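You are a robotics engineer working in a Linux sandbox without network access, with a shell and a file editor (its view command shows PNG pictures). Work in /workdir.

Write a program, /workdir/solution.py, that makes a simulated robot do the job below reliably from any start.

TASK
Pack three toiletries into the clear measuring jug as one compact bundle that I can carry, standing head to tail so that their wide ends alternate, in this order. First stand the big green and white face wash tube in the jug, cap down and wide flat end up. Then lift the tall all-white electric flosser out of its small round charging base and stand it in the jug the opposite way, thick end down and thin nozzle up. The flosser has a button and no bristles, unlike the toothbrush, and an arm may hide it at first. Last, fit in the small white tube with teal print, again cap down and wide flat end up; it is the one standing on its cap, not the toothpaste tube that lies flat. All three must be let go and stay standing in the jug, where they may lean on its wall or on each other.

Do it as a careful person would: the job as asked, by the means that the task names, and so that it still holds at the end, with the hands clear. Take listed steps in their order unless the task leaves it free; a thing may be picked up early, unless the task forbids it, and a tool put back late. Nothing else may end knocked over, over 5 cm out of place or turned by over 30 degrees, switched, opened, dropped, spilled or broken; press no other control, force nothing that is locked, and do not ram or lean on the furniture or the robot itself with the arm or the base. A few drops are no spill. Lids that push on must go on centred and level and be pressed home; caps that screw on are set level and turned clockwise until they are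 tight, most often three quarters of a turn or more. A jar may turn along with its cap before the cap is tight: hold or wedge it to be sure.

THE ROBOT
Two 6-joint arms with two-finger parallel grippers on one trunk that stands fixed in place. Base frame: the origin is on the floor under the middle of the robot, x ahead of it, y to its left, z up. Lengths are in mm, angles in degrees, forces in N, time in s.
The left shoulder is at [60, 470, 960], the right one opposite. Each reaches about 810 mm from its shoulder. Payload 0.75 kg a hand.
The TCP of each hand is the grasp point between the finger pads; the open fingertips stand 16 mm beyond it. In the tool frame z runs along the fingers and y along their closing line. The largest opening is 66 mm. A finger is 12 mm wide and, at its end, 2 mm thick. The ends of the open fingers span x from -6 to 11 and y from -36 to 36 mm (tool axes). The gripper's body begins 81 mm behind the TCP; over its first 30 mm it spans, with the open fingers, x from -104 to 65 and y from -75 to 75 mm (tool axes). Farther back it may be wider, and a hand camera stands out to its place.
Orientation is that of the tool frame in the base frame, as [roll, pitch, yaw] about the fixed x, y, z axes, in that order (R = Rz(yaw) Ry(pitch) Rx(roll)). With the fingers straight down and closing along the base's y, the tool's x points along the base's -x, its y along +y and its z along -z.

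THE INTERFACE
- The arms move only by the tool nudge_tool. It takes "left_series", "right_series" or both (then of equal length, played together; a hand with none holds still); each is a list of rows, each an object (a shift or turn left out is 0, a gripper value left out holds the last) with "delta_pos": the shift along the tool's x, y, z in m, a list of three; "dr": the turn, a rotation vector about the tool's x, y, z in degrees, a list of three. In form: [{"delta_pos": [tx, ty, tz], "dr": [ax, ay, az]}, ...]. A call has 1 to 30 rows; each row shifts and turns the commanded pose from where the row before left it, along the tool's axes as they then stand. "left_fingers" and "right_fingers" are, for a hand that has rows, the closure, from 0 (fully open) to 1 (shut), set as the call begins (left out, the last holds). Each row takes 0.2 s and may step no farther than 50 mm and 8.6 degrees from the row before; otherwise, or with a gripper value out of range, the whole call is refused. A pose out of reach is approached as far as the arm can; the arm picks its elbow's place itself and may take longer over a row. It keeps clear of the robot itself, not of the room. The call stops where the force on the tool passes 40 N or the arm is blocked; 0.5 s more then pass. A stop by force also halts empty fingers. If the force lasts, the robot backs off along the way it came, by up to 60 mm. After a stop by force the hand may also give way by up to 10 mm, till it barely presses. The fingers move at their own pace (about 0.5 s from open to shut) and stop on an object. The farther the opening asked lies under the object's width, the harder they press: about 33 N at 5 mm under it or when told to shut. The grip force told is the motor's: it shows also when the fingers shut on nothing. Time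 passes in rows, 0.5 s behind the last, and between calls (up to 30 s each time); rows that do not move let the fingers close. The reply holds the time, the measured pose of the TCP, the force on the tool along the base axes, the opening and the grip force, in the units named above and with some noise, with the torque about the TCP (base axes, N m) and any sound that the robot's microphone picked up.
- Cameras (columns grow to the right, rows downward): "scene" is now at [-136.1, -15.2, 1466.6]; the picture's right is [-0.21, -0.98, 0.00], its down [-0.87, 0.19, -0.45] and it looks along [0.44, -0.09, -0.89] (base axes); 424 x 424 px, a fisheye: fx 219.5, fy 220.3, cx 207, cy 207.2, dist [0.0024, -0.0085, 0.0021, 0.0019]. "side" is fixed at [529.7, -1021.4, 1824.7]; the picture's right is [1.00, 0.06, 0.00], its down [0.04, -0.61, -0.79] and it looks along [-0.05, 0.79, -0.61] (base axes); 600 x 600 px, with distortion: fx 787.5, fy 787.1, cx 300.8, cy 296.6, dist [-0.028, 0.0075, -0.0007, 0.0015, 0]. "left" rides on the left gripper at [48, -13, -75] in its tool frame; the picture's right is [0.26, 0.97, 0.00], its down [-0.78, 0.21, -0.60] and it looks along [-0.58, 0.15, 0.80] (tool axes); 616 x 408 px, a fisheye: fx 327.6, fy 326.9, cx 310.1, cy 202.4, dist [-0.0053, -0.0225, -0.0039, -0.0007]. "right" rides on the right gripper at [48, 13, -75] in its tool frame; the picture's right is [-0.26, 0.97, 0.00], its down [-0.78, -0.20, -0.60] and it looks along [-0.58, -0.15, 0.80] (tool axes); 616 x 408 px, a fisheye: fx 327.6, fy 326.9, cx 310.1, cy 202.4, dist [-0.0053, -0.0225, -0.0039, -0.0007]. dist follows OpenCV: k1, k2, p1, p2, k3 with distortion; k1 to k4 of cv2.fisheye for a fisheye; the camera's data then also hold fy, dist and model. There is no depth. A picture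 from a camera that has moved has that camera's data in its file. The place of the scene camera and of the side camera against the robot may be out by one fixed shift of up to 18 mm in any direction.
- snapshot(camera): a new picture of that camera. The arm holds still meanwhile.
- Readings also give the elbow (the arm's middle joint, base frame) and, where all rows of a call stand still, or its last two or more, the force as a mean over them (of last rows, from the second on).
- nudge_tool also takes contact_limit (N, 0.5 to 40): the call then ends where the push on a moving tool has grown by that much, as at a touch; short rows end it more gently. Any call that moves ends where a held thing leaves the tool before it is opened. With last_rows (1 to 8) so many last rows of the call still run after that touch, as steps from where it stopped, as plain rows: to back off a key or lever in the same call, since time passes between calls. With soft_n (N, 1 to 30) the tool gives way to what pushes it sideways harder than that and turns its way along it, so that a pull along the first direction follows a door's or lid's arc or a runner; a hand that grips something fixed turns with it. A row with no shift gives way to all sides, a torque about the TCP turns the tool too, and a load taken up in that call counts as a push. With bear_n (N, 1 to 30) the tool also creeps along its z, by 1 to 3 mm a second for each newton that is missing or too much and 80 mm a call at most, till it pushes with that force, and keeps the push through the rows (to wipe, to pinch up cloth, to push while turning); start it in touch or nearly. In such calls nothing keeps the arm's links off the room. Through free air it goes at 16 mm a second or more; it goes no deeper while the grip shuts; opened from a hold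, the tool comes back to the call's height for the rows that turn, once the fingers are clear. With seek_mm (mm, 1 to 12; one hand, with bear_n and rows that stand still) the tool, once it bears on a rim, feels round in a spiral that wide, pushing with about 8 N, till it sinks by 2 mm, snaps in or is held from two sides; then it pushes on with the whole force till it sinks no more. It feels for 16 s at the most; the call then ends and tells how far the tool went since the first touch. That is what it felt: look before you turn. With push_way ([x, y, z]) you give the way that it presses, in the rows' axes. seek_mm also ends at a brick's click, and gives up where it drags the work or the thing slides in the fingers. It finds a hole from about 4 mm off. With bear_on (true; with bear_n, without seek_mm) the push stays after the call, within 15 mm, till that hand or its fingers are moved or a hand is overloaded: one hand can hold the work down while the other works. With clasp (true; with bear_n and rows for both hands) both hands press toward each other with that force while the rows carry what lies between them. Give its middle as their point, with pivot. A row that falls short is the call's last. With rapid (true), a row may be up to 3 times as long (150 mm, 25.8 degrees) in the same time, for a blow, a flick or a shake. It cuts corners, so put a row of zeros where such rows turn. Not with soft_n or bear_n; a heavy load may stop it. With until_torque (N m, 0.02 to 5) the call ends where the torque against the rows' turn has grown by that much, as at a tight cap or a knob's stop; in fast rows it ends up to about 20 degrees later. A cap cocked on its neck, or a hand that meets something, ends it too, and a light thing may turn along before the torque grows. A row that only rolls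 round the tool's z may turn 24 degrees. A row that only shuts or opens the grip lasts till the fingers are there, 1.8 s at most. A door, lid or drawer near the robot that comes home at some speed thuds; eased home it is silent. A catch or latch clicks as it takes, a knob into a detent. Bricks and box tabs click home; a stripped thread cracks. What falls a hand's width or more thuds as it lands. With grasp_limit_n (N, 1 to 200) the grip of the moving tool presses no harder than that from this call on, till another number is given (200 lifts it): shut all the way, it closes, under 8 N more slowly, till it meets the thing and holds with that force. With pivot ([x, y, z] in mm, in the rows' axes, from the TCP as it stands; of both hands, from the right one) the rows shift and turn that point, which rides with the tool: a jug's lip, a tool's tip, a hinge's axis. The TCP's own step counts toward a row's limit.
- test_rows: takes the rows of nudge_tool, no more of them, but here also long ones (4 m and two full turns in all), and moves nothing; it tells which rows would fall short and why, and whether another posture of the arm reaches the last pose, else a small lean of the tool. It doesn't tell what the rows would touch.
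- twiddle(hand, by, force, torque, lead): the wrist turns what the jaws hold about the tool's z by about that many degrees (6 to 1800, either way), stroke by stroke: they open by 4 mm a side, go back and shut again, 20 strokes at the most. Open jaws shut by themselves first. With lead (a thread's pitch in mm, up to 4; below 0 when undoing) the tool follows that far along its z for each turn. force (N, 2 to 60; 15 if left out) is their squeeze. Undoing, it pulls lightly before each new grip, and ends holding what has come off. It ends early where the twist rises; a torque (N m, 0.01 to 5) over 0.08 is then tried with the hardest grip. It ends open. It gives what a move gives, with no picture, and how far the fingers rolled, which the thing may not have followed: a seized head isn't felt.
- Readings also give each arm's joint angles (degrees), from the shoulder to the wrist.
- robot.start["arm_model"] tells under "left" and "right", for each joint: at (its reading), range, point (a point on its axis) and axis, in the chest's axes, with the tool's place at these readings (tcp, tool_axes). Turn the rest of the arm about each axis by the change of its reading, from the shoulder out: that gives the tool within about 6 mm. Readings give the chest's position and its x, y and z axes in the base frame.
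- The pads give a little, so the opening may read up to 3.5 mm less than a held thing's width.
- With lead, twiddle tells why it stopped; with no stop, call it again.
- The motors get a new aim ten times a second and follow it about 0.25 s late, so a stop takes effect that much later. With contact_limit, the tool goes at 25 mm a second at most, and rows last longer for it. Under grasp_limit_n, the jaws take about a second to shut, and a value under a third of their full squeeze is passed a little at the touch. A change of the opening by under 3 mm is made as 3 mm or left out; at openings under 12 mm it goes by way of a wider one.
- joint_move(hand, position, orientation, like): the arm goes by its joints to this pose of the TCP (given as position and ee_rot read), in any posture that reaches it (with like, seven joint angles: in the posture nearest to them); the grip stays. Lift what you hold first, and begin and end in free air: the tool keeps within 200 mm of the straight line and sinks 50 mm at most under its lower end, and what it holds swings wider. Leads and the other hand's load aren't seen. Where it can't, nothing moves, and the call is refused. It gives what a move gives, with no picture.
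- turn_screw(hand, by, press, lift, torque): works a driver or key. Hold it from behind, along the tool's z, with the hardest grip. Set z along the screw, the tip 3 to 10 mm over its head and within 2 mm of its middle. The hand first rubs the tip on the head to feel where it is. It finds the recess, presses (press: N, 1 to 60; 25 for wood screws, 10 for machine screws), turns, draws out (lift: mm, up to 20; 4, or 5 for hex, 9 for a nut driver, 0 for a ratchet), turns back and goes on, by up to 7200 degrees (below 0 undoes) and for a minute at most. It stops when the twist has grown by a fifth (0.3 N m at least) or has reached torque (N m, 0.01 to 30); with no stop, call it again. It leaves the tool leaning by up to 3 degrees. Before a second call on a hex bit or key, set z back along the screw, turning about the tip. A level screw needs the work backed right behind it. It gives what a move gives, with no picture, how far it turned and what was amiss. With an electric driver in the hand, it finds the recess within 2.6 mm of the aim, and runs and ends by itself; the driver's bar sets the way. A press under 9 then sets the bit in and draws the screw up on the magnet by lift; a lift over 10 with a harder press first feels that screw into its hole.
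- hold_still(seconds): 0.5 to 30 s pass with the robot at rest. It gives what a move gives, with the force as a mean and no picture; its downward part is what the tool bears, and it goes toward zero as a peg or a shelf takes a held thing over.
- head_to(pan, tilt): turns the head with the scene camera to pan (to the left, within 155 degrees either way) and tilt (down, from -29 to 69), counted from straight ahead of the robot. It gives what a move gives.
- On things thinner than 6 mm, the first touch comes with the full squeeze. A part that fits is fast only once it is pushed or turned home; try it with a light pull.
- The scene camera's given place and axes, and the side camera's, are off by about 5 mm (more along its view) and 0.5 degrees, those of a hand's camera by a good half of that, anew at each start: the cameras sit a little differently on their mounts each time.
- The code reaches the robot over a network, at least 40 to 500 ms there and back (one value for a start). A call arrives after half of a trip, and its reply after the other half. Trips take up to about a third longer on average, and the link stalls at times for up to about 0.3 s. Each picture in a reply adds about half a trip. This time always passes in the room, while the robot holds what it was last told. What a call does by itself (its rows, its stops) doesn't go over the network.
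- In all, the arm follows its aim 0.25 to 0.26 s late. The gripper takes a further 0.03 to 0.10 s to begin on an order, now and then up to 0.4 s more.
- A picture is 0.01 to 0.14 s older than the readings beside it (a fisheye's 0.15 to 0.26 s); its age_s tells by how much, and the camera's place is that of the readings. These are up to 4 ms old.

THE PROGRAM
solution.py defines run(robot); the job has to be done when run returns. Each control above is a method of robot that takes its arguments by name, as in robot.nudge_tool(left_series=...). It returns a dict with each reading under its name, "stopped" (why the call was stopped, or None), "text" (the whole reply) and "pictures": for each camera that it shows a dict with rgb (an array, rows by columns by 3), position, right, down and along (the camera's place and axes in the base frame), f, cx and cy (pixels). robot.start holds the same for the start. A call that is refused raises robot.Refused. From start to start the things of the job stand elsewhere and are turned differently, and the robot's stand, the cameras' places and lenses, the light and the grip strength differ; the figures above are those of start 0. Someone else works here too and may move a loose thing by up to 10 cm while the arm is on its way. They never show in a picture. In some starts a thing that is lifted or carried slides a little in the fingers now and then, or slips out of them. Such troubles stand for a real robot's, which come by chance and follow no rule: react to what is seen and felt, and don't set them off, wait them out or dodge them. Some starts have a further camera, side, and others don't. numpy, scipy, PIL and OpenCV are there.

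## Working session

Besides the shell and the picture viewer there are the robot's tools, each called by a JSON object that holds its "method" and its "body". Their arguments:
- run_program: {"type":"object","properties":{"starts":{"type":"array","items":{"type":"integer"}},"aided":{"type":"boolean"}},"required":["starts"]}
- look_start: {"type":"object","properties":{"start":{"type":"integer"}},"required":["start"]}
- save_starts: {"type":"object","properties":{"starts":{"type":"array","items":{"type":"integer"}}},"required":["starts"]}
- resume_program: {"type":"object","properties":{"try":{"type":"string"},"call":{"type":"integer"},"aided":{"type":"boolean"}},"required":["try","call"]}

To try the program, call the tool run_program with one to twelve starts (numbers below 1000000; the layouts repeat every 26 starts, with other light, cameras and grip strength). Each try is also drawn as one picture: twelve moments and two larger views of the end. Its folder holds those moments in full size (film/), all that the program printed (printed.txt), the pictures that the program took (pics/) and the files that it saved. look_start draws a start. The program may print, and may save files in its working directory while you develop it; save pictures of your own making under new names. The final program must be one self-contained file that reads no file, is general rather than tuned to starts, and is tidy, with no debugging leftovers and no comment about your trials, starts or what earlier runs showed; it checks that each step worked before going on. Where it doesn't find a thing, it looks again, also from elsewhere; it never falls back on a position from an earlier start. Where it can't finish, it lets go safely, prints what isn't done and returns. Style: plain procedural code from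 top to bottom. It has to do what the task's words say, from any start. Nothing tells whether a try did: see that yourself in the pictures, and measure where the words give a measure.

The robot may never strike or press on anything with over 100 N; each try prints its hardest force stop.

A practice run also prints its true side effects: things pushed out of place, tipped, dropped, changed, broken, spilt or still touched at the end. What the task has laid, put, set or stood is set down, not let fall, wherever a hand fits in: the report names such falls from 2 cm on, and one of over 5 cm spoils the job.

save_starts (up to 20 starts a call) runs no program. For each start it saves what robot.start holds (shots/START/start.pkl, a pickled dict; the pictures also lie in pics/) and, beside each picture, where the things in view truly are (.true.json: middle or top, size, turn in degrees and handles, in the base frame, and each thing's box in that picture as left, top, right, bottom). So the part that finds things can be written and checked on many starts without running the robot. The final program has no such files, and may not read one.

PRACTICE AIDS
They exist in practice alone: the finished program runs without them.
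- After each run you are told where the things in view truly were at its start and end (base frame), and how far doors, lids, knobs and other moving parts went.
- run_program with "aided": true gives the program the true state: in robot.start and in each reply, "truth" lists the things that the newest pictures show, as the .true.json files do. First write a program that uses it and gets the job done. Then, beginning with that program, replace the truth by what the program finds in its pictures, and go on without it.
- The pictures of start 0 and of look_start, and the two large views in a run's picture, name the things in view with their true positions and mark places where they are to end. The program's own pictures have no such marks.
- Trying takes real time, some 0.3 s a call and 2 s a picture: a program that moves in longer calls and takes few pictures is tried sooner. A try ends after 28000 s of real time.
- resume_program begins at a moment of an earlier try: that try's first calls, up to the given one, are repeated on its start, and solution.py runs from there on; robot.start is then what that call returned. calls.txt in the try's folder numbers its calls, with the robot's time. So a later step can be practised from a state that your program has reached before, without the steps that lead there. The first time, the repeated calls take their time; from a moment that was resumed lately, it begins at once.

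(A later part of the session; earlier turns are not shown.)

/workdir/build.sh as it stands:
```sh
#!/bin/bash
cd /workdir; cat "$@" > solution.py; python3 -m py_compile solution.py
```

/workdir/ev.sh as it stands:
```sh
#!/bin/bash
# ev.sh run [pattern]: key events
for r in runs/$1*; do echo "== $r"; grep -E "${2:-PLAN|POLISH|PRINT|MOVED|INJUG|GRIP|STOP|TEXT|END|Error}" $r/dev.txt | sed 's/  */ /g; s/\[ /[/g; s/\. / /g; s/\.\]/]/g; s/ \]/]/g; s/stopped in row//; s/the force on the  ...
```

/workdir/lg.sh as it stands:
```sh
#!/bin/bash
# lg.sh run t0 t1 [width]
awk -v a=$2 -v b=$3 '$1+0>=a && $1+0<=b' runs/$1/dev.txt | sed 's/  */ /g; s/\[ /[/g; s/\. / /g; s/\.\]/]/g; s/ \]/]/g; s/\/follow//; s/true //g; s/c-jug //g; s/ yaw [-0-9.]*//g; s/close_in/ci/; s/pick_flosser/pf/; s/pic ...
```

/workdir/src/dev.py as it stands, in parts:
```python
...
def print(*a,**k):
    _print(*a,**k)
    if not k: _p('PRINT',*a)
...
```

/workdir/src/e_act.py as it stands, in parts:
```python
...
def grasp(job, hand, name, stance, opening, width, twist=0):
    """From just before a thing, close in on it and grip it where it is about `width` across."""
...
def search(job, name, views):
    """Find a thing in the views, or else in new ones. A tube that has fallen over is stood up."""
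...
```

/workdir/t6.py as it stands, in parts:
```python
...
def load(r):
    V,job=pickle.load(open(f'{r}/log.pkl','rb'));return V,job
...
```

{"method": "run_program", "body": {"starts": [59,55], "aided": true}}

```text
start 59: the program ran to its end; ended at 369 s after 136 calls; force stops 0; side effects: none; picture: runs/027_start59/film.png
truly, at the start (base frame, mm): face wash tube middle [340.0, 14.0, 970.0], turned 119.0 degrees; jug top [417.0, -108.0, 904.0], turned -4.0 degrees; power flosser middle [728.0, 316.0, 1036.0], turned -78.0 degrees; muscle gel tube middle [341.0, -308.0, 956.0], turned 21.0 degrees; measuring jug middle [432.0, -109.0, 972.0], turned -4.0 degrees; hairbrush middle [394.0, 172.0, 930.0], turned -7.0 degrees; white face cloth middle [429.0, 190.0, 907.0], its own corners [[286.0, 98.0, 905.0], [290.0, 102.0, 910.0], [589.0, 136.0, 908.0], [586.0, 139.0, 903.0]], 50% lying open; box clasp middle [552.0, -52.0, 944.0], turned to -0.0 degrees (shut 0.0, open 80.0); bandage box middle [578.0, -220.0, 951.0], turned -90.0 degrees; wrapped bandage middle [583.0, -219.0, 944.0], its own corners [[541.0, -204.0, 902.0], [541.0, -234.0, 902.0], [612.0, -234.0, 996.0], [612.0, -204.0, 996.0]], 68% lying open; wrapped bandage middle [589.0, -221.0, 949.0], its own corners [[552.0, -206.0, 902.0], [552.0, -236.0, 902.0], [615.0, -236.0, 1004.0], [615.0, -206.0, 1004.0]], 60% lying open; wrapped bandage middle [595.0, -219.0, 954.0], its own corners [[564.0, -204.0, 902.0], [564.0, -234.0, 902.0], [617.0, -234.0, 1010.0], [617.0, -204.0, 1010.0]], 49% lying open; wrapped bandage middle [599.0, -221.0, 957.0], its own corners [[572.0, -206.0, 902.0], [572.0, -236.0, 902.0], [618.0, -236.0, 1014.0], [618.0, -206.0, 1014.0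]], 45% lying open; wrapped bandage middle [601.0, -219.0, 958.0], its own corners [[579.0, -204.0, 902.0], [579.0, -234.0, 902.0], [619.0, -234.0, 1017.0], [619.0, -204.0, 1017.0]], 42% lying open; tub lid middle [657.0, -104.0, 1038.0], turned -72.0 degrees; jewelry box lid middle [634.0, -51.0, 973.0], turned to -0.0 degrees (shut 0.0, open 92.0)
truly, at the end (base frame, mm): face wash tube middle [409.0, -129.0, 974.0], turned 14.0 degrees; jug top [417.0, -108.0, 904.0], turned -4.0 degrees; power flosser middle [448.0, -103.0, 1023.0], turned -144.0 degrees; muscle gel tube middle [408.0, -82.0, 960.0], turned 43.0 degrees; white face cloth middle [429.0, 190.0, 907.0], its own corners [[286.0, 98.0, 905.0], [290.0, 102.0, 910.0], [589.0, 136.0, 908.0], [586.0, 139.0, 903.0]], 50% lying open; hairbrush middle [394.0, 172.0, 930.0], turned -7.0 degrees; flosser button middle [440.0, -91.0, 1026.0], slid to -0.0 (shut 0.0, open 2.0); measuring jug middle [432.0, -109.0, 972.0], turned -4.0 degrees; bandage box middle [578.0, -220.0, 951.0], turned -90.0 degrees; wrapped bandage middle [583.0, -219.0, 944.0], its own corners [[541.0, -204.0, 902.0], [541.0, -234.0, 902.0], [612.0, -234.0, 996.0], [612.0, -204.0, 996.0]], 68% lying open; wrapped bandage middle [589.0, -221.0, 949.0], its own corners [[552.0, -206.0, 902.0], [552.0, -236.0, 902.0], [615.0, -236.0, 1004.0], [615.0, -206.0, 1004.0]], 60% lying open
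truly, parts that move: box clasp turns from 0 (shut) to 80 (open) degrees: -0 at the start, -0 to -0 on the way, -0 at the end; jewelry box lid turns from 0 (shut) to 92 (open) degrees: -0 at the start, -0 to -0 on the way, -0 at the end; mirror light knob turns from 0 (shut) to 90 (open) degrees: 0 at the start, 0 to 0 on the way, 0 at the end; lighted mirror head turns from -10 (shut) to 32 (open) degrees: 29.6 at the start, 29.6 to 29.6 on the way, 29.6 at the end; top vanity drawer slides from 0 (shut) to 380 (open) mm: 0 at the start, 0 to 0 on the way, 0 at the end; flosser button slides from 0 (shut) to 2 (open) mm: -0 at the start, -0 to -0 on the way, -0 at the end; soap pump slides from 0 (shut) to 12 (open) mm: -0 at the start, -0 to -0 on the way, -0 at the end; corner tap lever turns from 0 (shut) to 24 (open) degrees: -0 at the start, -0 to -0 on the way, -0 at the end
All three stand in the jug.

start 55: the program ran to its end; ended at 359 s after 137 calls; force stops 0; side effects: none; picture: runs/027_start55/film.png
truly, at the start (base frame, mm): face wash tube middle [386.0, 174.0, 970.0], turned 178.0 degrees; jug top [437.0, 22.0, 904.0], turned -170.0 degrees; power flosser middle [778.0, 466.0, 1036.0], turned -78.0 degrees; muscle gel tube middle [312.0, -162.0, 956.0], turned -47.0 degrees; hairbrush middle [444.0, 322.0, 930.0], turned -7.0 degrees; white face cloth middle [479.0, 341.0, 907.0], its own corners [[336.0, 248.0, 905.0], [340.0, 252.0, 910.0], [639.0, 286.0, 908.0], [636.0, 289.0, 903.0]], 50% lying open; measuring jug middle [423.0, 19.0, 972.0], turned -170.0 degrees; box clasp middle [602.0, 98.0, 944.0], turned to -0.0 degrees (shut 0.0, open 80.0); mirror light knob middle [681.0, 342.0, 955.0], turned to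 0.0 degrees (shut 0.0, open 90.0); lighted mirror head middle [727.0, 329.0, 1282.0], turned to 29.6 degrees (shut -10.0, open 32.0)
truly, at the end (base frame, mm): face wash tube middle [417.0, 6.0, 974.0], turned 101.0 degrees; jug top [437.0, 22.0, 904.0], turned -170.0 degrees; power flosser middle [435.0, 53.0, 1023.0], turned -71.0 degrees; muscle gel tube middle [467.0, 22.0, 960.0], turned -134.0 degrees; hairbrush middle [444.0, 322.0, 930.0], turned -7.0 degrees; white face cloth middle [479.0, 341.0, 907.0], its own corners [[336.0, 248.0, 905.0], [340.0, 252.0, 910.0], [639.0, 286.0, 908.0], [636.0, 289.0, 903.0]], 50% lying open; flosser button middle [421.0, 48.0, 1026.0], slid to -0.0 (shut 0.0, open 2.0)
truly, parts that move: box clasp turns from 0 (shut) to 80 (open) degrees: -0 at the start, -0 to -0 on the way, -0 at the end; mirror light knob turns from 0 (shut) to 90 (open) degrees: 0 at the start, 0 to 0 on the way, 0 at the end; lighted mirror head turns from -10 (shut) to 32 (open) degrees: 29.6 at the start, 29.6 to 29.6 on the way, 29.6 at the end; jewelry box lid turns from 0 (shut) to 92 (open) degrees: -0 at the start, -0 to -0 on the way, -0 at the end; flosser button slides from 0 (shut) to 2 (open) mm: -0 at the start, -0 to -0 on the way, -0 at the end; main tap lever turns from 0 (shut) to 24 (open) degrees: -0 at the start, -0 to -0 on the way, -0 at the end; white mirror head turns from -15 (shut) to 35 (open) degrees: 17.1 at the start, 17.1 to 17.1 on the way, 17.1 at the end; top vanity drawer slides from 0 (shut) to 380 (open) mm: 0 at the start, 0 to 0 on the way, 0 at the end
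All three stand in the jug.
```

```bash
cd /workdir; ./ev.sh 027 "PLAN|PRINT|MOVED|GRIP|STOP|TEXT|END|Error"; ls runs/025_start53; grep -n "" runs/025_start53/calls.txt | sed -n 40,75p | cut -c1-160
```

```text
== runs/027_start55
 72.1 PLAN 2.54
 137.3 GRIP face wash [1.1 0 124.3 61.1] -> [0.8 0.1 124.8 59.3] 0.60
 143.9 GRIP face wash [0.8 0.1 129.9 59.3] -> [-0.6 0.1 130.3 58.7] 0.53
 157.2 MOVED face wash tube [419 6 979] -> [417 6 974] 101.0 0
 202.4 GRIP flosser [0.3 -0 183.8 15.1] -> [-0.7 -1.5 183.8 15] 0.44 0.32
 205.9 GRIP flosser [-0.7 -1.5 183.8 15] -> [0 -1.6 184 15.6] 0.43 0.36
 230.4 GRIP flosser [0.3 -0 184 15.1] -> [3.4 -0.2 181.9 29.1] 0.40 0.35
 242.3 GRIP flosser [3.4 -0.2 181.9 29.1] -> [2.5 -1.3 183 30.2] 0.43 0.44
 250.8 GRIP flosser [2.5 -1.3 183 30.2] -> [3.3 -1.4 183.7 30.7] 0.39 0.37
 256.4 MOVED power flosser [436 51 1027] -> [434 52 1023] -71.0 1
 315.4 GRIP small tube [0.4 -0 110.8 58.2] -> [1.2 -0.1 112 57] 0.43
 323.9 GRIP small tube [1.2 -0.1 112 57] -> [1.1 -0.1 112.2 56] 0.33
 335.1 MOVED muscle gel tube [468 23 970] -> [467 23 960] -134.0 0
 359.0 PRINT All three stand in the jug.
 359.0 END real 314
== runs/027_start59
 76.3 PLAN 2.3
 142.8 GRIP face wash [-0.8 -0 125.4 65.1] -> [-1.3 0 124.6 65.2] 0.49
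 150.1 GRIP face wash [-1.3 0 124.6 65.2] -> [-2.4 -0.1 124.2 64.6] 0.50
 162.0 MOVED face wash tube [413 -128 980] -> [409 -129 974] 14.0 0
 209.0 GRIP flosser [0.1 -0 183.3 23] -> [2 -0.2 184 22.7] 0.41 0.37
 213.4 GRIP flosser [2 -0.2 184 22.7] -> [2.4 0 199.6 22.6] 0.44 0.46
 234.7 GRIP flosser [0.1 -0 198.9 23] -> [1.2 -0.1 199.6 23.4] 0.45 0.49
 244.7 GRIP flosser [1.2 -0.1 199.6 23.4] -> [1.5 -0.4 200.2 23.5] 0.47 0.53
 253.3 GRIP flosser [1.5 -0.4 200.2 23.5] -> [1.6 -0.4 202.4 22.6] 0.40 0.54
 261.0 MOVED power flosser [444 -97 1028] -> [451 -102 1023] -144.0 1
 264.3 MOVED power flosser [451 -102 1023] -> [448 -103 1023] -144.0 0
 320.8 GRIP small tube [0.8 -0 109.3 73.5] -> [-1.1 0 110 73.3] 0.34
 329.6 GRIP small tube [-1.1 0 110 73.3] -> [-2.1 0 109.2 72.3] 0.37
 341.5 MOVED muscle gel tube [408 -84 972] -> [409 -83 960] 43.0 1
 369.3 PRINT All three stand in the jug.
 369.3 END real 326
calls.txt
dev.txt
film
film.png
log.pkl
pics
printed.txt
solution.py
40:40 113.2 s snapshot
41:41 119.9 s nudge_tool
42:42 121.1 s nudge_tool
43:43 122.9 s nudge_tool
44:44 124.8 s nudge_tool
45:45 126.0 s nudge_tool
46:46 128.2 s nudge_tool
47:47 133.4 s nudge_tool
48:48 134.6 s nudge_tool
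49:49 137.4 s nudge_tool
50:50 138.6 s nudge_tool
51:51 145.2 s nudge_tool
52:52 151.5 s nudge_tool
53:53 151.6 s snapshot
54:54 156.9 s nudge_tool
55:55 157.0 s snapshot
56:56 162.4 s nudge_tool
57:57 162.5 s snapshot
58:58 168.8 s nudge_tool
59:59 174.1 s nudge_tool
60:60 174.1 s snapshot
61:61 179.5 s nudge_tool
62:62 179.6 s snapshot
63:63 185.0 s nudge_tool
64:64 185.1 s snapshot
65:65 190.4 s nudge_tool
66:66 200.3 s nudge_tool
67:67 200.4 s snapshot
68:68 206.0 s nudge_tool
69:69 211.2 s nudge_tool
70:70 216.5 s nudge_tool
71:71 216.6 s snapshot
72:72 221.9 s nudge_tool
73:73 222.0 s snapshot
74:74 227.3 s nudge_tool
75:75 227.4 s snapshot
```

```bash
cd /workdir && ./ev.sh 026_start59 "PLAN|PRINT|MOVED|GRIP|STOP|TEXT|END|Error|fingers|pick_tube r" | tail -70; cat runs/026_start59/printed.txt
```

```text
== runs/026_start59
 76.3 PLAN 2.24
 126.4 pick_tube/grasp_as_planned/grasp r fingers 44 -> 44.1 0.0
 134.5 pick_tube/grasp_as_planned/grasp r fingers 0 -> 14.0 22.2
 136.7 pick_tube r [338 16 1061 116 65] e [-1 1 -3] [-0 -0 -0] F [-10 -14 -6] op 12.6 22.0 q [38 23 94 -57] mine [-78.4 123] 937 0 | face [-77 123] foot 933 tilt 1
 145.8 GRIP face wash [-1.2 -0 135.4 65.6] -> [-2.8 -0 135.3 64.1] 0.53
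 153.2 GRIP face wash [-2.8 -0 135.3 64.1] -> [-2.4 -0 135.3 63.9] 0.50
 164.9 MOVED face wash tube [411 -131 975] -> [407 -131 974] 14.0 0
 164.9 put_in r fingers 25 -> 24.8 0.2
 175.6 inspect/look r fingers 66 -> 66.1 0.1
 206.0 pick_flosser/grasp_as_planned/grasp l fingers 44 -> 44.1 0.0
 212.0 pick_flosser/grasp_as_planned/grasp l fingers 0 -> 6.3 22.0
 212.0 GRIP flosser [0.8 -0 183 23.6] -> [1 0.3 185.1 22] 0.35 0.40
 216.0 GRIP flosser [1 0.3 185.1 22] -> [1.4 0.2 184.8 22.7] 0.41 0.41
 235.2 GRIP flosser [0.8 -0 182.7 23.6] -> [2.2 0.4 184.7 24.6] 0.42 0.43
 243.7 GRIP flosser [2.2 0.4 184.7 24.6] -> [3.2 0.7 184.8 25] 0.41 0.59
 252.4 GRIP flosser [3.2 0.7 184.8 25] -> [2.8 0.5 182.9 24.8] 0.31 0.56
 258.5 MOVED power flosser [442 -96 1024] -> [446 -104 1023] -142.0 2
 258.5 put_in l fingers 32 -> 32.5 0.1
 261.7 MOVED power flosser [446 -104 1023] -> [443 -102 1023] -142.0 0
 270.2 inspect/look l fingers 66 -> 66.1 0.0
 302.9 pick_tube/grasp_as_planned/grasp r fingers 44 -> 44.1 0.0
 308.9 pick_tube/grasp_as_planned/grasp r fingers 0 -> 9.4 21.9
 311.6 STOP  7 (right hand): the held thing left the tool; the commanded pose is now the measured one
 311.6 pick_tube r [343 -307 1041 22 75] e [1 -0 -1] [-0 -0 0] F [-4 -3 -3] op 0.0 17.3 q [111 -1 70 12] mine [-72.6 -201.7] 939 0 | smal [-72 -195] foot 899 tilt 4
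 311.6 PRINT Setback with the small tube: it has slipped out of the fingers
 317.2 MOVED muscle gel tube [345 -303 957] -> [349 -303 956] 23.0 0
 318.6 withdraw r fingers 25 -> 24.8 0.1
 322.7 withdraw r fingers 66 -> 65.5 0.1
 384.8 PLAN 1.38
 417.9 pick_tube/grasp_as_planned/grasp r fingers 44 -> 43.4 0.0
 423.8 pick_tube/grasp_as_planned/grasp r fingers 0 -> 8.8 22.5
 426.4 STOP  7 (right hand): the held thing left the tool; the commanded pose is now the measured one
 426.4 pick_tube r [351 -304 1044 22 76] e [2 -0 -1] [-0 0 -0] F [-4 -3 -4] op 0.0 16.8 q [109 -1 71 12] mine [-64.7 -197.4] 939 0 | smal [-80 -201] foot 900 tilt 2
 426.4 PRINT Setback with the small tube: it has slipped out of the fingers
 433.3 withdraw r fingers 25 -> 24.8 0.2
 437.7 withdraw r fingers 66 -> 66.1 0.1
 499.3 PLAN 2.37
 537.0 pick_tube/grasp_as_planned/grasp r fingers 44 -> 44.1 0.1
 542.9 pick_tube/grasp_as_planned/grasp r fingers 0 -> 8.8 22.1
 545.3 STOP  7 (right hand): the held thing left the tool; the commanded pose is now the measured one
 545.3 pick_tube r [340 -309 1043 -177 77] e [0 -0 -2] [-0 -0 -0] F [-2 -1 -2] op 0.0 17.1 q [93 6 98 -154] mine [-76.2 -202.8] 938 0 | smal [-62 -200] foot 900 tilt 0
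 545.3 PRINT Setback with the small tube: it has slipped out of the fingers
 552.3 withdraw r fingers 25 -> 24.8 0.0
 556.6 withdraw r fingers 66 -> 65.8 0.1
 624.0 PLAN 1.45
 656.8 pick_tube/grasp_as_planned/grasp r fingers 44 -> 43.8 0.0
 662.6 pick_tube/grasp_as_planned/grasp r fingers 0 -> 9.1 21.9
 665.0 STOP  7 (right hand): the held thing left the tool; the commanded pose is now the measured one
 665.0 pick_tube r [357 -307 1042 1 73] e [1 -1 -2] [0 -0 0] F [-5 -3 -3] op 0.0 17.4 q [109 -9 71 38] mine [-59.1 -201.8] 938 0 | smal [-74 -200] foot 900 tilt 2
 665.0 PRINT Setback with the small tube: it has slipped out of the fingers
 672.0 withdraw r fingers 25 -> 24.8 0.0
 676.1 withdraw r fingers 66 -> 66.1 0.0
 738.7 PLAN 1.6
 771.7 pick_tube/grasp_as_planned/grasp r fingers 44 -> 44.1 0.1
 777.5 pick_tube/grasp_as_planned/grasp r fingers 0 -> 9.1 22.3
 779.9 TEXT .2, 38.3] heard: thud  7 (right hand): the held thing left the tool; the commanded pos
 779.9 STOP  7 (right hand): the held thing left the tool; the commanded pose is now the measured one
 779.9 pick_tube r [344 -306 1045 169 73] e [-0 -0 1] [0 -0 -0] F [-4 -1 -3] op 0.0 17.3 q [91 11 100 -142] mine [-70.6 -200.5] 941 0 | smal [-7 -347] foot 726 tilt 96
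 779.9 PRINT Setback with the small tube: it has slipped out of the fingers
 779.9 PRINT Stopping: too many setbacks with the small tube
 786.9 give_up/withdraw r fingers 25 -> 24.8 0.0
 791.2 give_up/withdraw r fingers 66 -> 66.1 0.1
 801.2 PRINT Not packed: small tube
 801.2 END real 716
Setback with the small tube: it has slipped out of the fingers
Setback with the small tube: it has slipped out of the fingers
Setback with the small tube: it has slipped out of the fingers
Setback with the small tube: it has slipped out of the fingers
Setback with the small tube: it has slipped out of the fingers
Stopping: too many setbacks with the small tube
Not packed: small tube
```

```bash
cd /workdir && cat t19.py; export OMP_NUM_THREADS=1; python3 t19.py 019 020 021 022 023 024 025 026 027 2>&1 | tail -90
```

```text
import glob,re,sys
for r in sorted(x for a in sys.argv[1:] for x in glob.glob(f'runs/{a}*')):
    L=open(r+'/dev.txt').read().replace('[',' ').replace(']',' ').splitlines();o=[]
    for i,l in enumerate(L):
        if re.search(r'pick_tube/.*grasp [lr] fingers 0 ',l):
            w=L[i-1].split();z,dip=float(w[5]),float(w[7]);op,force=l.split()[-2:];ops=[]
            for m in L[i+1:]:
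                if 'PRINT' in m or ' fingers ' in m: break
                g=re.search(r' op ([\d.]+) .*mine',m)
                if g: ops.append(float(g[1]))
            if ops: o.append(f"{'F' if z>1015 else 's'} z{z-900:.0f} d{dip:.0f} {float(force):.0f}N {op}>{ops[0]}>{ops[-1]}"+(' XX' if ops[-1]<1 else ' ~' if float(op)-ops[-1]>0.8 else ''))
    print(r[5:].replace('start',''),' | '.join(o))
019_10 F z123 d58 33N 13.5>13.2>13.2 | s z104 d78 34N 9.0>8.7>8.7
019_16 F z128 d74 26N 12.3>12.3>12.3 | s z107 d74 26N 8.4>8.4>7.0 ~
019_2 F z126 d72 33N 13.1>13.1>11.7 ~ | s z106 d76 34N 8.6>7.9>7.9
019_22 F z130 d61 27N 11.8>11.8>10.1 ~ | s z103 d57 27N 9.1>9.1>5.8 ~
019_4 F z126 d39 34N 12.7>12.7>12.7 | s z103 d76 33N 9.3>9.3>9.3
019_9 F z124 d61 24N 13.3>13.3>12.1 ~
020_19 F z126 d69 23N 12.3>12.3>8.1 ~ | s z104 d77 23N 9.3>9.3>9.3
020_5 F z128 d56 33N 12.5>12.5>12.2 | s z107 d73 33N 8.4>8.4>8.2
020_7 F z128 d65 33N 12.2>12.2>12.2 | s z106 d74 32N 8.6>8.6>8.2
020_9 F z126 d60 24N 12.8>0.0>0.0 XX | F z126 d59 24N 12.8>12.8>11.5 ~ | s z105 d56 24N 8.6>8.6>7.2 ~
021_0 F z125 d60 33N 12.7>12.7>0.0 XX | F z127 d65 33N 11.9>0.0>0.0 XX | F z129 d68 33N 11.1>11.1>11.1 | s z104 d73 33N 8.9>2.8>2.8 ~ | s z104 d58 33N 8.8>8.8>8.8
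022_11 F z127 d55 33N 13.4>13.4>13.4 | s z106 d76 33N 8.0>8.0>8.0
022_12 F z124 d63 25N 14.1>14.1>13.8 | s z104 d73 25N 9.3>9.3>9.3
022_13 F z128 d58 26N 11.3>11.3>11.3 | s z105 d76 25N 8.5>8.5>8.5
022_14 F z126 d49 31N 12.2>12.2>12.2 | s z108 d67 31N 8.5>8.5>8.5
022_15 F z125 d59 26N 12.9>12.9>12.9 | s z102 d76 28N 8.9>8.9>8.9
022_8 F z130 d47 26N 12.4>12.4>12.4 | s z110 d69 25N 8.0>8.0>8.0
023_13 F z122 d56 25N 13.1>13.1>13.1 | s z103 d76 25N 9.2>9.2>8.1 ~
023_17 F z125 d61 33N 11.8>4.8>4.8 ~ | F z125 d63 33N 11.8>11.8>9.8 ~ | s z104 d75 33N 8.8>8.8>8.2
023_18 F z126 d47 21N 12.3>12.3>9.2 ~ | s z104 d69 22N 8.8>8.8>8.1
023_20 F z124 d56 23N 12.5>12.5>12.5 | s z102 d75 23N 8.9>8.9>6.8 ~
024_1 F z124 d57 28N 12.5>12.5>12.5 | s z104 d74 28N 8.6>8.6>8.6
024_21 F z127 d72 33N 12.6>12.6>10.9 ~ | s z108 d75 33N 8.8>8.8>8.8
024_23 F z125 d72 31N 12.5>12.5>12.5 | s z105 d43 34N 8.6>8.6>8.6
024_24 F z125 d60 30N 12.9>12.9>9.3 ~ | s z104 d74 33N 8.7>8.7>8.7
024_25 F z130 d56 21N 12.4>12.4>12.4 | s z104 d76 21N 8.9>8.9>8.6
024_3 F z128 d59 21N 12.6>12.6>12.6 | s z105 d56 21N 8.8>8.8>8.8
024_44 F z125 d49 20N 12.6>12.6>12.6 | s z102 d74 20N 9.4>9.4>9.4
024_6 F z128 d58 28N 12.4>12.4>12.2 | s z105 d76 28N 8.6>8.6>8.6
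025_52 F z123 d60 33N 12.7>12.7>12.6 | s z102 d76 33N 9.1>9.1>9.1
025_53 F z126 d57 29N 11.8>0.0>0.0 XX
025_54 F z128 d73 29N 12.5>12.5>12.5 | s z105 d77 29N 8.9>8.9>6.9 ~
025_55 F z125 d65 23N 13.2>0.0>0.0 XX | F z127 d60 23N 13.2>13.2>10.5 ~ | s z103 d58 24N 9.5>0.0>0.0 XX
025_56 F z128 d38 33N 11.5>11.5>11.3 | s z104 d73 33N 9.2>9.2>9.2
025_57 F z126 d58 33N 13.3>13.3>13.3 | s z108 d77 33N 8.0>8.0>8.0
025_58 F z124 d59 32N 13.2>13.2>13.2 | s z103 d75 31N 9.0>9.0>9.0
025_59 F z128 d66 22N 12.2>12.2>11.9 | s z104 d76 23N 8.8>0.0>0.0 XX | s z105 d74 22N 8.8>8.8>8.8
025_60 F z131 d47 33N 11.9>4.6>4.6 ~ | F z131 d48 33N 12.2>12.2>12.2 | s z109 d74 33N 8.6>8.6>8.6
026_52 F z122 d59 33N 13.0>13.0>13.0 | s z104 d76 33N 8.7>8.7>8.7
026_53 F z126 d57 29N 11.8>11.8>10.6 ~ | s z105 d74 29N 8.4>8.4>6.5 ~
026_59 F z125 d65 22N 14.0>12.6>8.0 ~ | s z104 d76 22N 9.4>0.0>0.0 XX | s z106 d76 22N 8.8>0.0>0.0 XX | s z105 d77 22N 8.8>0.0>0.0 XX | s z105 d74 22N 9.1>0.0>0.0 XX | s z104 d73 22N 9.1>0.0>0.0 XX
027_55 F z125 d61 23N 13.5>13.5>11.5 ~ | s z103 d58 23N 9.0>9.0>6.8 ~
027_59 F z125 d65 22N 13.3>12.9>12.2 ~ | s z105 d74 21N 8.8>8.8>7.3 ~
```

```bash
cd /workdir && ./lg.sh 025_start53 105 175 170; head -c 600 runs/025_start53/calls.txt; ls runs | tr '\n' ' '
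```

```text
 107.5 pt/look/travel r [434 -54 1087 98 63] e [2 2 -4] [-0 0 -0] F [7 7 8] op 66.1 0.1 q [36 19 94 -52] 
 107.5 pt/look PHOTO 15 r
 107.5 CONFIRM face wash [0.9 0.5 0] 0.69 
 113.1 pt/look/travel r [402 -6 1052 71 56] e [0 -0 4] [-0 -0 0] F [3 2 6] op 66.1 0.0 q [66 10 61 -24] 
 113.1 pt/look PHOTO 16 r
 113.1 CONFIRM face wash [0 0.4 0] 0.63 
 119.9 pt/travel r [401 36 1073 44 57] e [-1 0 0] [0 0 0] F [-13 -22 -10] op 66.1 0.2 q [47 -12 69 16] 
 121.1 pt/grasp_as_planned/grasp r fingers 44 -> 44.1 0.0
 122.9 _tube/grasp_as_planned/grasp r [410 41 1054 44 57] e [-1 -2 -2] [-0 0 -0] F [-13 -19 -6] op 44.1 0.2 q [47 -11 67 16] 
 124.8 _tube/grasp_as_planned/grasp r [424 56 1026 44 57] e [-1 -0 -1] [-0 0 -0] F [-13 -22 -7] op 44.1 0.1 q [44 -12 66 16] 
 126.0 pt/grasp_as_planned/grasp r fingers 0 -> 11.8 28.7
 128.2 STOP  7 (right hand): the held thing left the tool; the commanded pose is now the measured one
 128.2 pt r [428 57 1068 44 56] e [2 1 1] [0 -0 -0] F [-10 -14 -10] op 0.0 20.3 q [25 -11 78 14] mine [-49.6 187.5] 941 0 | 
 128.2 PRINT Setback with the face wash: it has slipped out of the fingers
 133.4 withdraw/travel l [279 454 1181 0 65] e [-1 4 1] [0 -0 -0] F [7 -4 12] op 66.1 0.1 q [103 -7 88 10] 
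 134.6 withdraw r fingers 25 -> 25.1 0.0
 137.4 withdraw r [402 31 1135 44 54] e [-1 -4 16] [-0 -2 -0] F [4 6 -3] op 25.1 0.1 q [30 -11 81 14] 
 138.6 withdraw r fingers 66 -> 66.1 0.1
 145.2 withdraw/travel r [280 -455 1181 -0 64] e [0 -5 1] [-1 -1 1] F [4 2 -3] op 66.1 0.0 q [103 -4 90 6] 
 151.5 tock/look_around/look/travel l [146 146 1178 -8 68] e [-1 2 1] [-0 0 -0] F [2 12 -12] op 66.1 0.1 q [77 -26 102 78] 
 151.5 take_stock/look_around/look PHOTO 17 l
 156.9 tock/look_around/look/travel l [274 179 1179 -61 68] e [2 3 2] [-0 -0 -0] F [-7 9 -10] op 66.1 0.1 q [82 -1 84 -5] 
 156.9 take_stock/look_around/look PHOTO 18 l
 162.4 tock/look_around/look/travel l [194 -5 1155 -40 64] e [-0 -0 -2] [-0 0 0] F [-1 22 -16] op 66.1 0.1 q [54 -22 87 42] 
 162.4 take_stock/look_around/look PHOTO 19 l
 168.8 ake_stock/look_around/travel l [279 452 1180 -0 65] e [-1 2 0] [-0 -0 0] F [-5 0 -8] op 66.1 0.0 q [103 -8 88 11] 
 174.1 tock/look_around/look/travel r [177 -256 1185 35 66] e [-2 -6 9] [-1 -2 0] F [-1 -6 -10] op 66.1 0.2 q [97 -17 94 35] 
 174.1 take_stock/look_around/look PHOTO 20 r
1 0.8 s joint_move
2 1.6 s joint_move
3 4.0 s nudge_tool
4 6.6 s nudge_tool
5 6.7 s snapshot
6 9.7 s nudge_tool
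7 9.8 s snapshot
8 13.1 s nudge_tool
9 13.1 s snapshot
10 16.6 s nudge_tool
11 16.7 s snapshot
12 22.7 s nudge_tool
13 22.8 s snapshot
14 25.4 s nudge_tool
15 25.5 s snapshot
16 29.4 s nudge_tool
17 29.4 s snapshot
18 31.9 s nudge_tool
19 38.1 s nudge_tool
20 38.2 s snapshot
21 41.2 s nudge_tool
22 41.3 s snapshot
23 44.5 s nudge_tool
24 44.6 s snapshot
25 48.1 s nudge_tool
26 48.2 s snapshot
27 54.2 s nudge_tool
28 54.3 s snapshot
29 56.9 s nudge_tool
30 57.0 s snapshot
31 60.9 s nu003_start0 004_start0 005_start19 005_start2 005_start21 006_start1 006_start16 006_start22 006_start3 006_start6 006_start9 007_start3 007_start9 008_start9 009_start9 010_start3 011_start0 011_start3 012_start3 013_start3 014_start3 015_start10 015_start3 016_start10 016_start3 017_start0 017_start10 017_start23 017_start9 018_start0 019_start10 019_start16 019_start2 019_start22 019_start4 019_start9 020_start19 020_start5 020_start7 020_start9 021_start0 022_start11 022_start12 022_start13 022_start14 022_start15 022_start8 023_start13 023_start17 023_start18 023_start20 024_start1 024_start21 024_start23 024_start24 024_start25 024_start3 024_start44 024_start6 025_start52 025_start53 025_start54 025_start55 025_start56 025_start57 025_start58 025_start59 025_start60 026_start52 026_start53 026_start59 027_start55 027_start59 
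```

```bash
cd /workdir && cat > src/harness.py <<'E'

_survey=survey
def survey(job):
    job["vacated"]=np.array([424,56,900.]); job["lifted"].add("face wash"); job["slipped"].add("face wash")
    return _survey(job)
E
./build.sh src/[a-f]_*.py src/dev.py src/harness.py && echo ok
```

```text
ok
```

{"method": "resume_program", "body": {"try": "025_start53", "call": 51, "aided": true}}

```text
start 53: the program ran to its end; ended at 322 s after 67 calls; force stops 5, the hardest at 41 N; side effects: none; picture: runs/028_start53/film.png
truly, at the start (base frame, mm): face wash tube middle [423.0, 55.0, 970.0], turned -137.0 degrees; jug top [475.0, -133.0, 904.0], turned -76.0 degrees; power flosser middle [778.0, 316.0, 1036.0], turned -78.0 degrees; muscle gel tube middle [354.0, -123.0, 956.0], turned 62.0 degrees; hairbrush middle [444.0, 172.0, 930.0], turned -7.0 degrees; white face cloth middle [479.0, 191.0, 907.0], its own corners [[336.0, 98.0, 905.0], [340.0, 102.0, 910.0], [639.0, 136.0, 908.0], [636.0, 139.0, 903.0]], 50% lying open; measuring jug middle [478.0, -147.0, 972.0], turned -76.0 degrees
truly, at the end (base frame, mm): face wash tube middle [396.0, 0.0, 913.0], turned 141.0 degrees; jug top [475.0, -133.0, 904.0], turned -76.0 degrees; power flosser middle [778.0, 316.0, 1036.0], turned -78.0 degrees; muscle gel tube middle [346.0, -66.0, 911.0], turned -151.0 degrees; white face cloth middle [479.0, 191.0, 907.0], its own corners [[336.0, 98.0, 905.0], [340.0, 102.0, 910.0], [639.0, 136.0, 908.0], [636.0, 139.0, 903.0]], 50% lying open; measuring jug middle [479.0, -147.0, 972.0], turned -76.0 degrees; hairbrush middle [444.0, 172.0, 930.0], turned -7.0 degrees
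truly, parts that move: box clasp turns from 0 (shut) to 80 (open) degrees: -0 at the start, -0 to -0 on the way, -0 at the end; top vanity drawer slides from 0 (shut) to 380 (open) mm: 0 at the start, 0 to 0 on the way, 0 at the end; mirror light knob turns from 0 (shut) to 90 (open) degrees: 0 at the start, 0 to 0 on the way, 0 at the end; lighted mirror head turns from -10 (shut) to 32 (open) degrees: 29.6 at the start, 29.6 to 29.6 on the way, 29.6 at the end; flosser button slides from 0 (shut) to 2 (open) mm: -0 at the start, -0 to -0 on the way, -0 at the end; soap pump slides from 0 (shut) to 12 (open) mm: -0 at the start, -0 to -0 on the way, -0 at the end; corner tap lever turns from 0 (shut) to 24 (open) degrees: -0 at the start, -0 to -0 on the way, -0 at the end; white mirror head turns from -15 (shut) to 35 (open) degrees: 17.1 at the start, 17.1 to 17.1 on the way, 17.1 at the end
Stopping: the fingers have closed to 0.0 mm, which isn't a grip on it
Not packed: face wash, flosser, small tube
```

```bash
cd /workdir && ./lg.sh 028_start53 0 400 210
```

```text
 211.5 CAL True 898.8 [-2.2 0.1 -0.7 4.3 2.4 -4.1 0.1 0 0 2 1.8 2.1] [-0.9 0 0 3.4 -0.4 -0.9 -0.3 -0.3 -0 -2.6 -1.8 3.8]
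 211.5 FIND jug True [476 -130 899] 0.55 err [0.8 3.1] 0
 211.5 FIND face wash False
 211.5 LYING 1 [409 -43 912] -103.0 0.78
 211.5 LYING 1 [413 -44 911] -101.0 0.61
 211.5 LYING 1 [524 -66 901] 157.0 0.31
 211.5 LYING 1 [408 -35 914] -105.0 0.42
 211.5 LYING 1 [409 -36 915] -103.0 0.43
 211.5 LYING 1 [413 -12 919] -99.0 0.41
 211.5 LYING 1 [620 11 915] 78.0 0.16
 211.5 LYING 1 [407 -40 915] -103.0 0.77
 211.5 LYING 1 [408 -43 915] -106.0 0.44
 211.5 LYING 1 [410 -43 912] -106.0 0.50
 211.5 LYING 1 [412 -40 910] -101.0 0.58
 211.5 LYING 1 [413 -34 906] -102.0 0.71
 211.5 LYING 1 [410 -27 902] -102.0 0.68
 211.5 LYING 1 [628 -131 910] -63.0 0.16
 232.8 search/stand_up/look/travel r [351 -108 1055 50 85] e [3 -2 -4] [-0 0 1] F [-11 -15 -10] op 66.1 0.0 q [67 -3 91 2] 
 232.8 search/stand_up/look PHOTO 14 r
 232.8 LYING 1 [410 -40 913] -104.0 0.58
 232.8 EDGE 43.02 right [398.2 -78.3 918.3 60.9 31.3] mid [410 -40 912.6] -104.0
 232.8 DRAG 0.42 left [416.7 -12.8 928.2 -99.4 60.7] [414.1 23.9 928.2 -124.2 60.7]
 239.3 /drag/take_lying/park/travel r [279 -449 1181 -0 65] e [-1 1 1] [-0 0 0] F [3 2 -7] op 66.1 0.1 q [102 -7 91 9] 
 245.1 nd_up/drag/take_lying/travel l [423 26 992 -99 61] e [0 0 -6] [1 0 -0] F [-18 19 -6] op 66.1 0.1 q [58 21 71 -57] 
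 246.1 search/stand_up/drag/take_lying/grasp l fingers 66 -> 66.1 0.1
 248.1 and_up/drag/take_lying/grasp l [418 4 957 -99 61] e [-1 -0 -2] [0 0 -0] F [5 -5 6] op 66.1 0.0 q [60 21 66 -57] 
 250.1 and_up/drag/take_lying/grasp l [416 -11 925 -100 61] e [-1 2 -3] [0 0 0] F [-15 17 -1] op 66.1 0.0 q [60 22 62 -58] 
 251.7 drag/take_lying/grasp/settle l [417 -14 929 -100 61] e [0 -1 1] [-0 -0 0] F [-17 19 -3] op 66.1 0.1 q [59 22 62 -57] 
 253.3 search/stand_up/drag/take_lying/grasp l fingers 0 -> 44.5 29.3
 259.6 MOVED face wash tube [410 -43 913] -> [396 0 913] 142.0 99
 259.6 search/stand_up/drag l [415 23 929 -124 61] e [0 -0 0] [-0 0 -0] F [2 -2 6] op 44.5 29.1 q [53 25 78 -82] 
 260.8 search/stand_up/drag l fingers 66 -> 66.1 0.0
 263.6 search/stand_up/drag l [431 48 985 -124 61] e [0 -1 5] [-1 0 0] F [-3 2 -10] op 66.1 0.0 q [46 25 87 -81] 
 273.1 ch/stand_up/drag/park/travel l [281 450 1178 -0 65] e [1 -0 -2] [0 0 -0] F [3 -2 -8] op 66.1 0.1 q [103 -8 88 11] 
 278.5 search/stand_up/look/travel l [340 67 1059 -54 85] e [-2 -1 -0] [0 0 0] F [-12 20 -11] op 66.1 0.0 q [57 -4 92 5] 
 278.5 search/stand_up/look PHOTO 15 l
 278.5 LYING 1 [396 2 912] -127.0 0.78
 278.5 EDGE 0.0 right [384.3 -12.4 921.5 51.7 50.3] mid [395.5 2.3 912.5] -127.0
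 284.3 nd_up/take_lying/park/travel l [278 449 1181 0 65] e [-2 -1 1] [0 -0 -0] F [2 -2 -9] op 66.1 0.1 q [103 -8 88 12] 
 289.6 MOVED muscle gel tube [354 -123 956] -> [352 -119 957] 62.0 4
 289.6 h/stand_up/take_lying/travel r [352 -51 981 52 51] e [-0 1 -2] [0 0 -0] F [-6 -8 1] op 66.1 0.0 q [103 -10 30 10] 
 290.6 search/stand_up/take_lying/grasp r fingers 66 -> 66.1 0.1
 292.6 MOVED muscle gel tube [352 -119 957] -> [358 -115 957] 64.0 8
 292.6 ch/stand_up/take_lying/grasp r [375 -28 965 53 48] e [5 2 16] [0 -2 -1] F [-5 -7 12] op 66.1 0.0 q [99 -10 25 8] 
 294.4 d_up/take_lying/grasp/settle r [374 -26 965 53 48] e [3 4 16] [-0 -2 -1] F [-5 -7 16] op 66.1 0.1 q [98 -10 25 8] 
 296.2 d_up/take_lying/grasp/settle r [375 -26 964 53 48] e [4 4 16] [0 -2 -3] F [5 6 27] op 66.1 0.0 q [98 -10 25 7] 
 298.0 d_up/take_lying/grasp/settle r [374 -26 964 54 48] e [3 4 15] [0 -2 -3] F [5 11 32] op 66.1 0.1 q [99 -10 25 7] 
 299.6 STOP  6 (right hand): the force on the tool passed its limit at 40 N (the readings are from after the stop); the commanded pose is now the me
 299.6 d_up/take_lying/grasp/settle r [374 -26 964 54 48] e [4 4 15] [0 -2 -4] F [1 2 2] op 66.1 0.0 q [99 -10 25 6] 
 302.0 MOVED muscle gel tube [358 -115 957] -> [364 -105 956] 66.0 24
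 302.0 ch/stand_up/take_lying/grasp r [390 -3 961 54 45] e [5 10 40] [-0 -5 -3] F [-8 -10 30] op 66.1 0.0 q [94 -10 22 7] 
 303.6 STOP  6 (right hand): the force on the tool passed its limit at 40 N (the readings are from after the stop); the commanded pose is now the me
 303.6 d_up/take_lying/grasp/settle r [390 -4 960 55 45] e [6 8 39] [0 -5 -4] F [-0 0 3] op 66.1 0.0 q [94 -10 22 6] 
 305.7 STOP  8 (right hand): the force on the tool passed its limit at 40 N (the readings are from after the stop); the commanded pose is now the me
 305.7 d_up/take_lying/grasp/settle r [391 -5 959 56 45] e [7 8 38] [0 -5 -6] F [-0 2 1] op 66.1 0.0 q [94 -10 22 4] 
 307.9 MOVED muscle gel tube [364 -105 956] -> [366 -108 956] 67.0 26
 307.9 STOP  8 (right hand): the force on the tool passed its limit at 41 N (the readings are from after the stop); the commanded pose is now the me
 307.9 d_up/take_lying/grasp/settle r [392 -6 959 56 46] e [8 6 37] [0 -5 -6] F [1 0 2] op 66.1 0.1 q [94 -11 22 4] 
 309.9 STOP  8 (right hand): the force on the tool passed its limit at 40 N (the readings are from after the stop); the commanded pose is now the me
 309.9 d_up/take_lying/grasp/settle r [391 -6 958 57 46] e [7 6 36] [0 -5 -7] F [1 2 1] op 66.1 0.1 q [94 -11 22 4] 
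 311.3 MOVED muscle gel tube [366 -108 956] -> [362 -110 955] 109.0 28
 311.3 search/stand_up/take_lying/grasp r fingers 0 -> 0.0 22.9
 311.3 PRINT Stopping: the fingers have closed to 0.0 mm, which isn't a grip on it
 312.5 give_up/withdraw r fingers 25 -> 25.1 0.0
 314.9 MOVED muscle gel tube [362 -110 955] -> [346 -66 911] -152.0 93
 314.9 give_up/withdraw r [366 -49 1000 56 46] e [-2 -8 -0] [0 1 1] F [9 14 -1] op 25.1 0.0 q [102 2 27 -5] 
 316.1 give_up/withdraw r fingers 66 -> 66.1 0.0
 322.2 give_up/withdraw/park/travel r [279 -453 1168 -0 67] e [-1 -3 -12] [-1 2 1] F [-6 1 -12] op 66.1 0.0 q [104 -5 90 7] 
 322.2 PRINT Not packed: face wash, flosser, small tube
 322.2 END real 158
```

View /workdir/runs/028_start53/film.png

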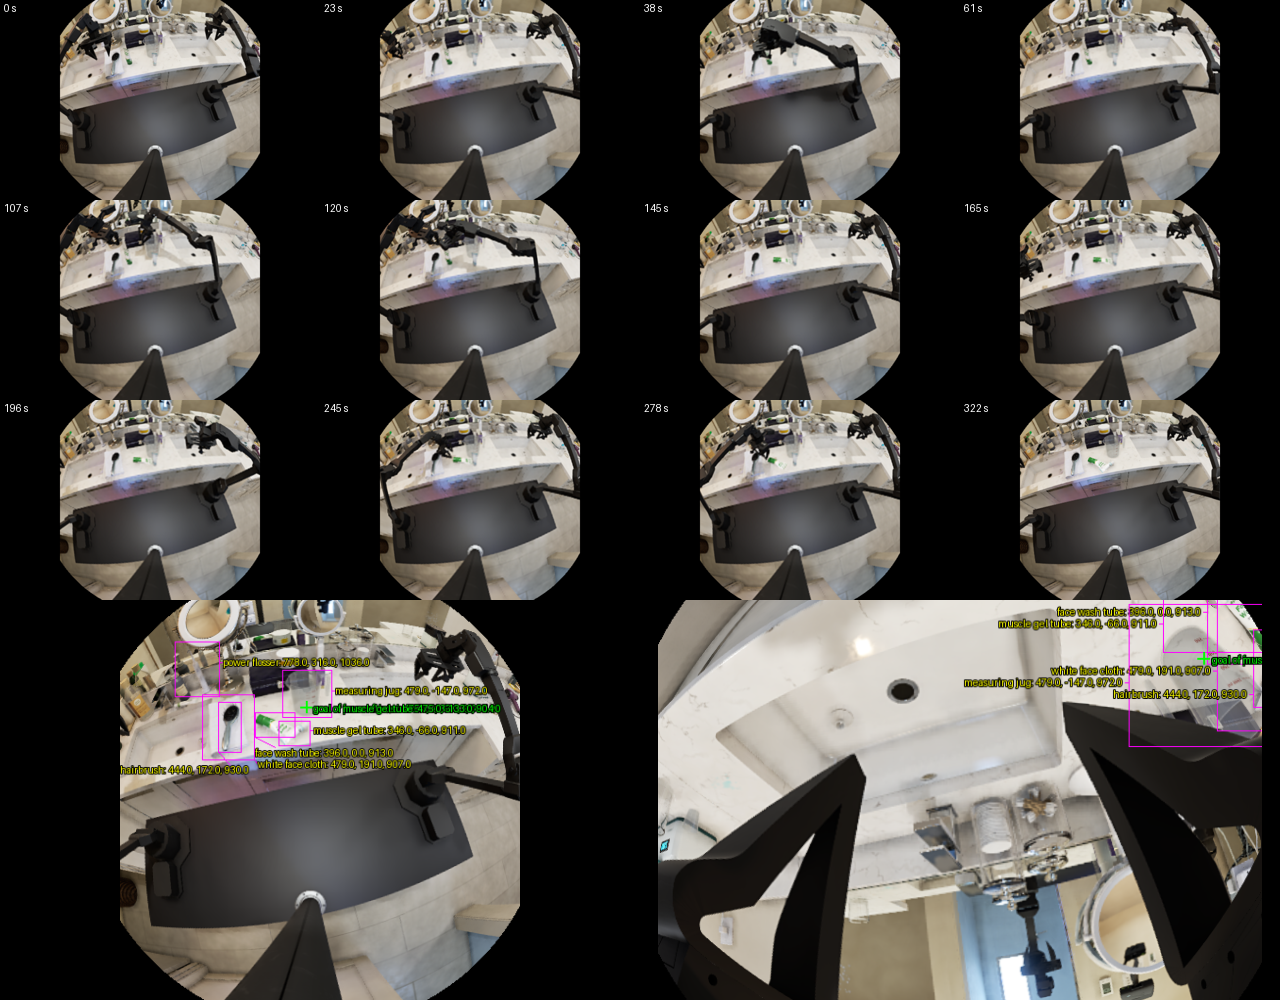

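```bash
cd /workdir && cat > t20.py <<'E'
import glob,re,sys,numpy as np
# errors of the hand along each grasp: sequence of |e| of drives inside grasp
out=[]
for r in sorted(x for a in sys.argv[1:] for x in glob.glob(f'runs/{a}*')):
    L=open(r+'/dev.txt').read().splitlines();seq=[]
    for l in L:
        g=re.search(r'grasp(/settle)? [lr] \[.*?\] e \[(.*?)\] \[(.*?)\]',l)
        if g:
            e=np.array(g[2].split(),float);seq.append(('s' if g[1] else 'M')+f'{np.linalg.norm(e):.0f}')
        elif re.search(r'grasp [lr] fingers 0 ',l):
            out.append((max(int(s[1:]) for s in seq),r[5:],'flos' if 'flosser' in l else 'tube',' '.join(seq)));seq=[]
out.sort(reverse=True)
for o in out[:22]: print(*o)
print(len(out))
E
python3 t20.py 02[0-7]; grep -hE "settle [lr] " runs/02[3-7]*/dev.txt | python3 -c "
import sys,re,numpy as np,collections
d=collections.defaultdict(list)
for l in sys.stdin:
    g=re.search(r'(\w+)/settle [lr] \[.*?\] e \[(.*?)\]',l)
    if g: d[g[1]].append(np.linalg.norm(np.array(g[2].split(),float)))
for k,v in d.items(): print(k,len(v),np.percentile(v,[50,90,99,100]).round(1))
"
```

```text
14 021_start0 tube M14 s8 s2 M7 s3 s1
14 021_start0 tube M14 s14 s12 s7 s4 M1
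11 021_start0 tube M11 s4 s1 M2
9 025_start55 tube M9 s1 M3 s2
8 021_start0 tube M8 s6 s4 s3 M2
7 022_start13 tube M7 s3 M1
7 020_start9 tube M7 s2 M2
6 025_start59 tube M2 M3 s4 s6 s2
6 020_start9 tube M6 s3 M0
6 020_start5 tube M4 M6 s5 s3
5 026_start59 tube M5 s1 M3
5 023_start18 tube M5 s1 M3
5 020_start7 tube M5 s3 M1
5 020_start19 tube M1 M5 s4 s1
4 027_start55 tube M4 M1
4 025_start58 tube M4 M1
4 025_start57 tube M4 M2
4 025_start57 tube M4 M1
4 024_start3 tube M4 M2
4 024_start23 tube M4 M1
4 023_start13 tube M4 M2
4 022_start13 tube M4 s2 M2
126
put_in 130 [ 3.   6.1 10.7 12.2]
grasp 10 [1.6 4.2 6.  6.2]
lower 12 [ 2.2  5.7 12.4 13.2]
pick_flosser 2 [2.4 3.5 3.7 3.7]
set_down 1 [2. 2. 2. 2.]
```

```bash
cd /workdir && python3 - <<'E'
import glob,pickle,numpy as np
np.set_printoptions(precision=1,suppress=True,linewidth=200)
T=[]
for r in sorted(glob.glob('runs/02[4-8]*')):
    V,job=pickle.load(open(r+'/log.pkl','rb'))
    if '028' in r: print(r,job['right']['trail']*1000);continue
    T+=[job[h]['trail']*1000 for h in('left','right')]
T=np.array(T);print(T.min(0));print(T.max(0));print(np.median(T,0))
E
```

```text
runs/028_start53 [[ 1.9 -3.5 -0.4  3.   2.1 -0.1]
 [-0.2  7.1  2.6 -0.1  3.   8.3]]
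[[-20.1  -9.   -5.4 -10.1 -12.3  -9.6]
 [ -3.2  -3.2  -2.5  -6.2  -8.1  -1.7]]
[[16.   2.4  2.8  5.2  4.3  7.4]
 [ 8.   3.6  4.4  9.9  6.9  8.2]]
[[-0.2 -4.7 -2.5 -0.7 -1.7  0. ]
 [ 0.9 -0.1  0.3  0.1  0.8  1.3]]
```

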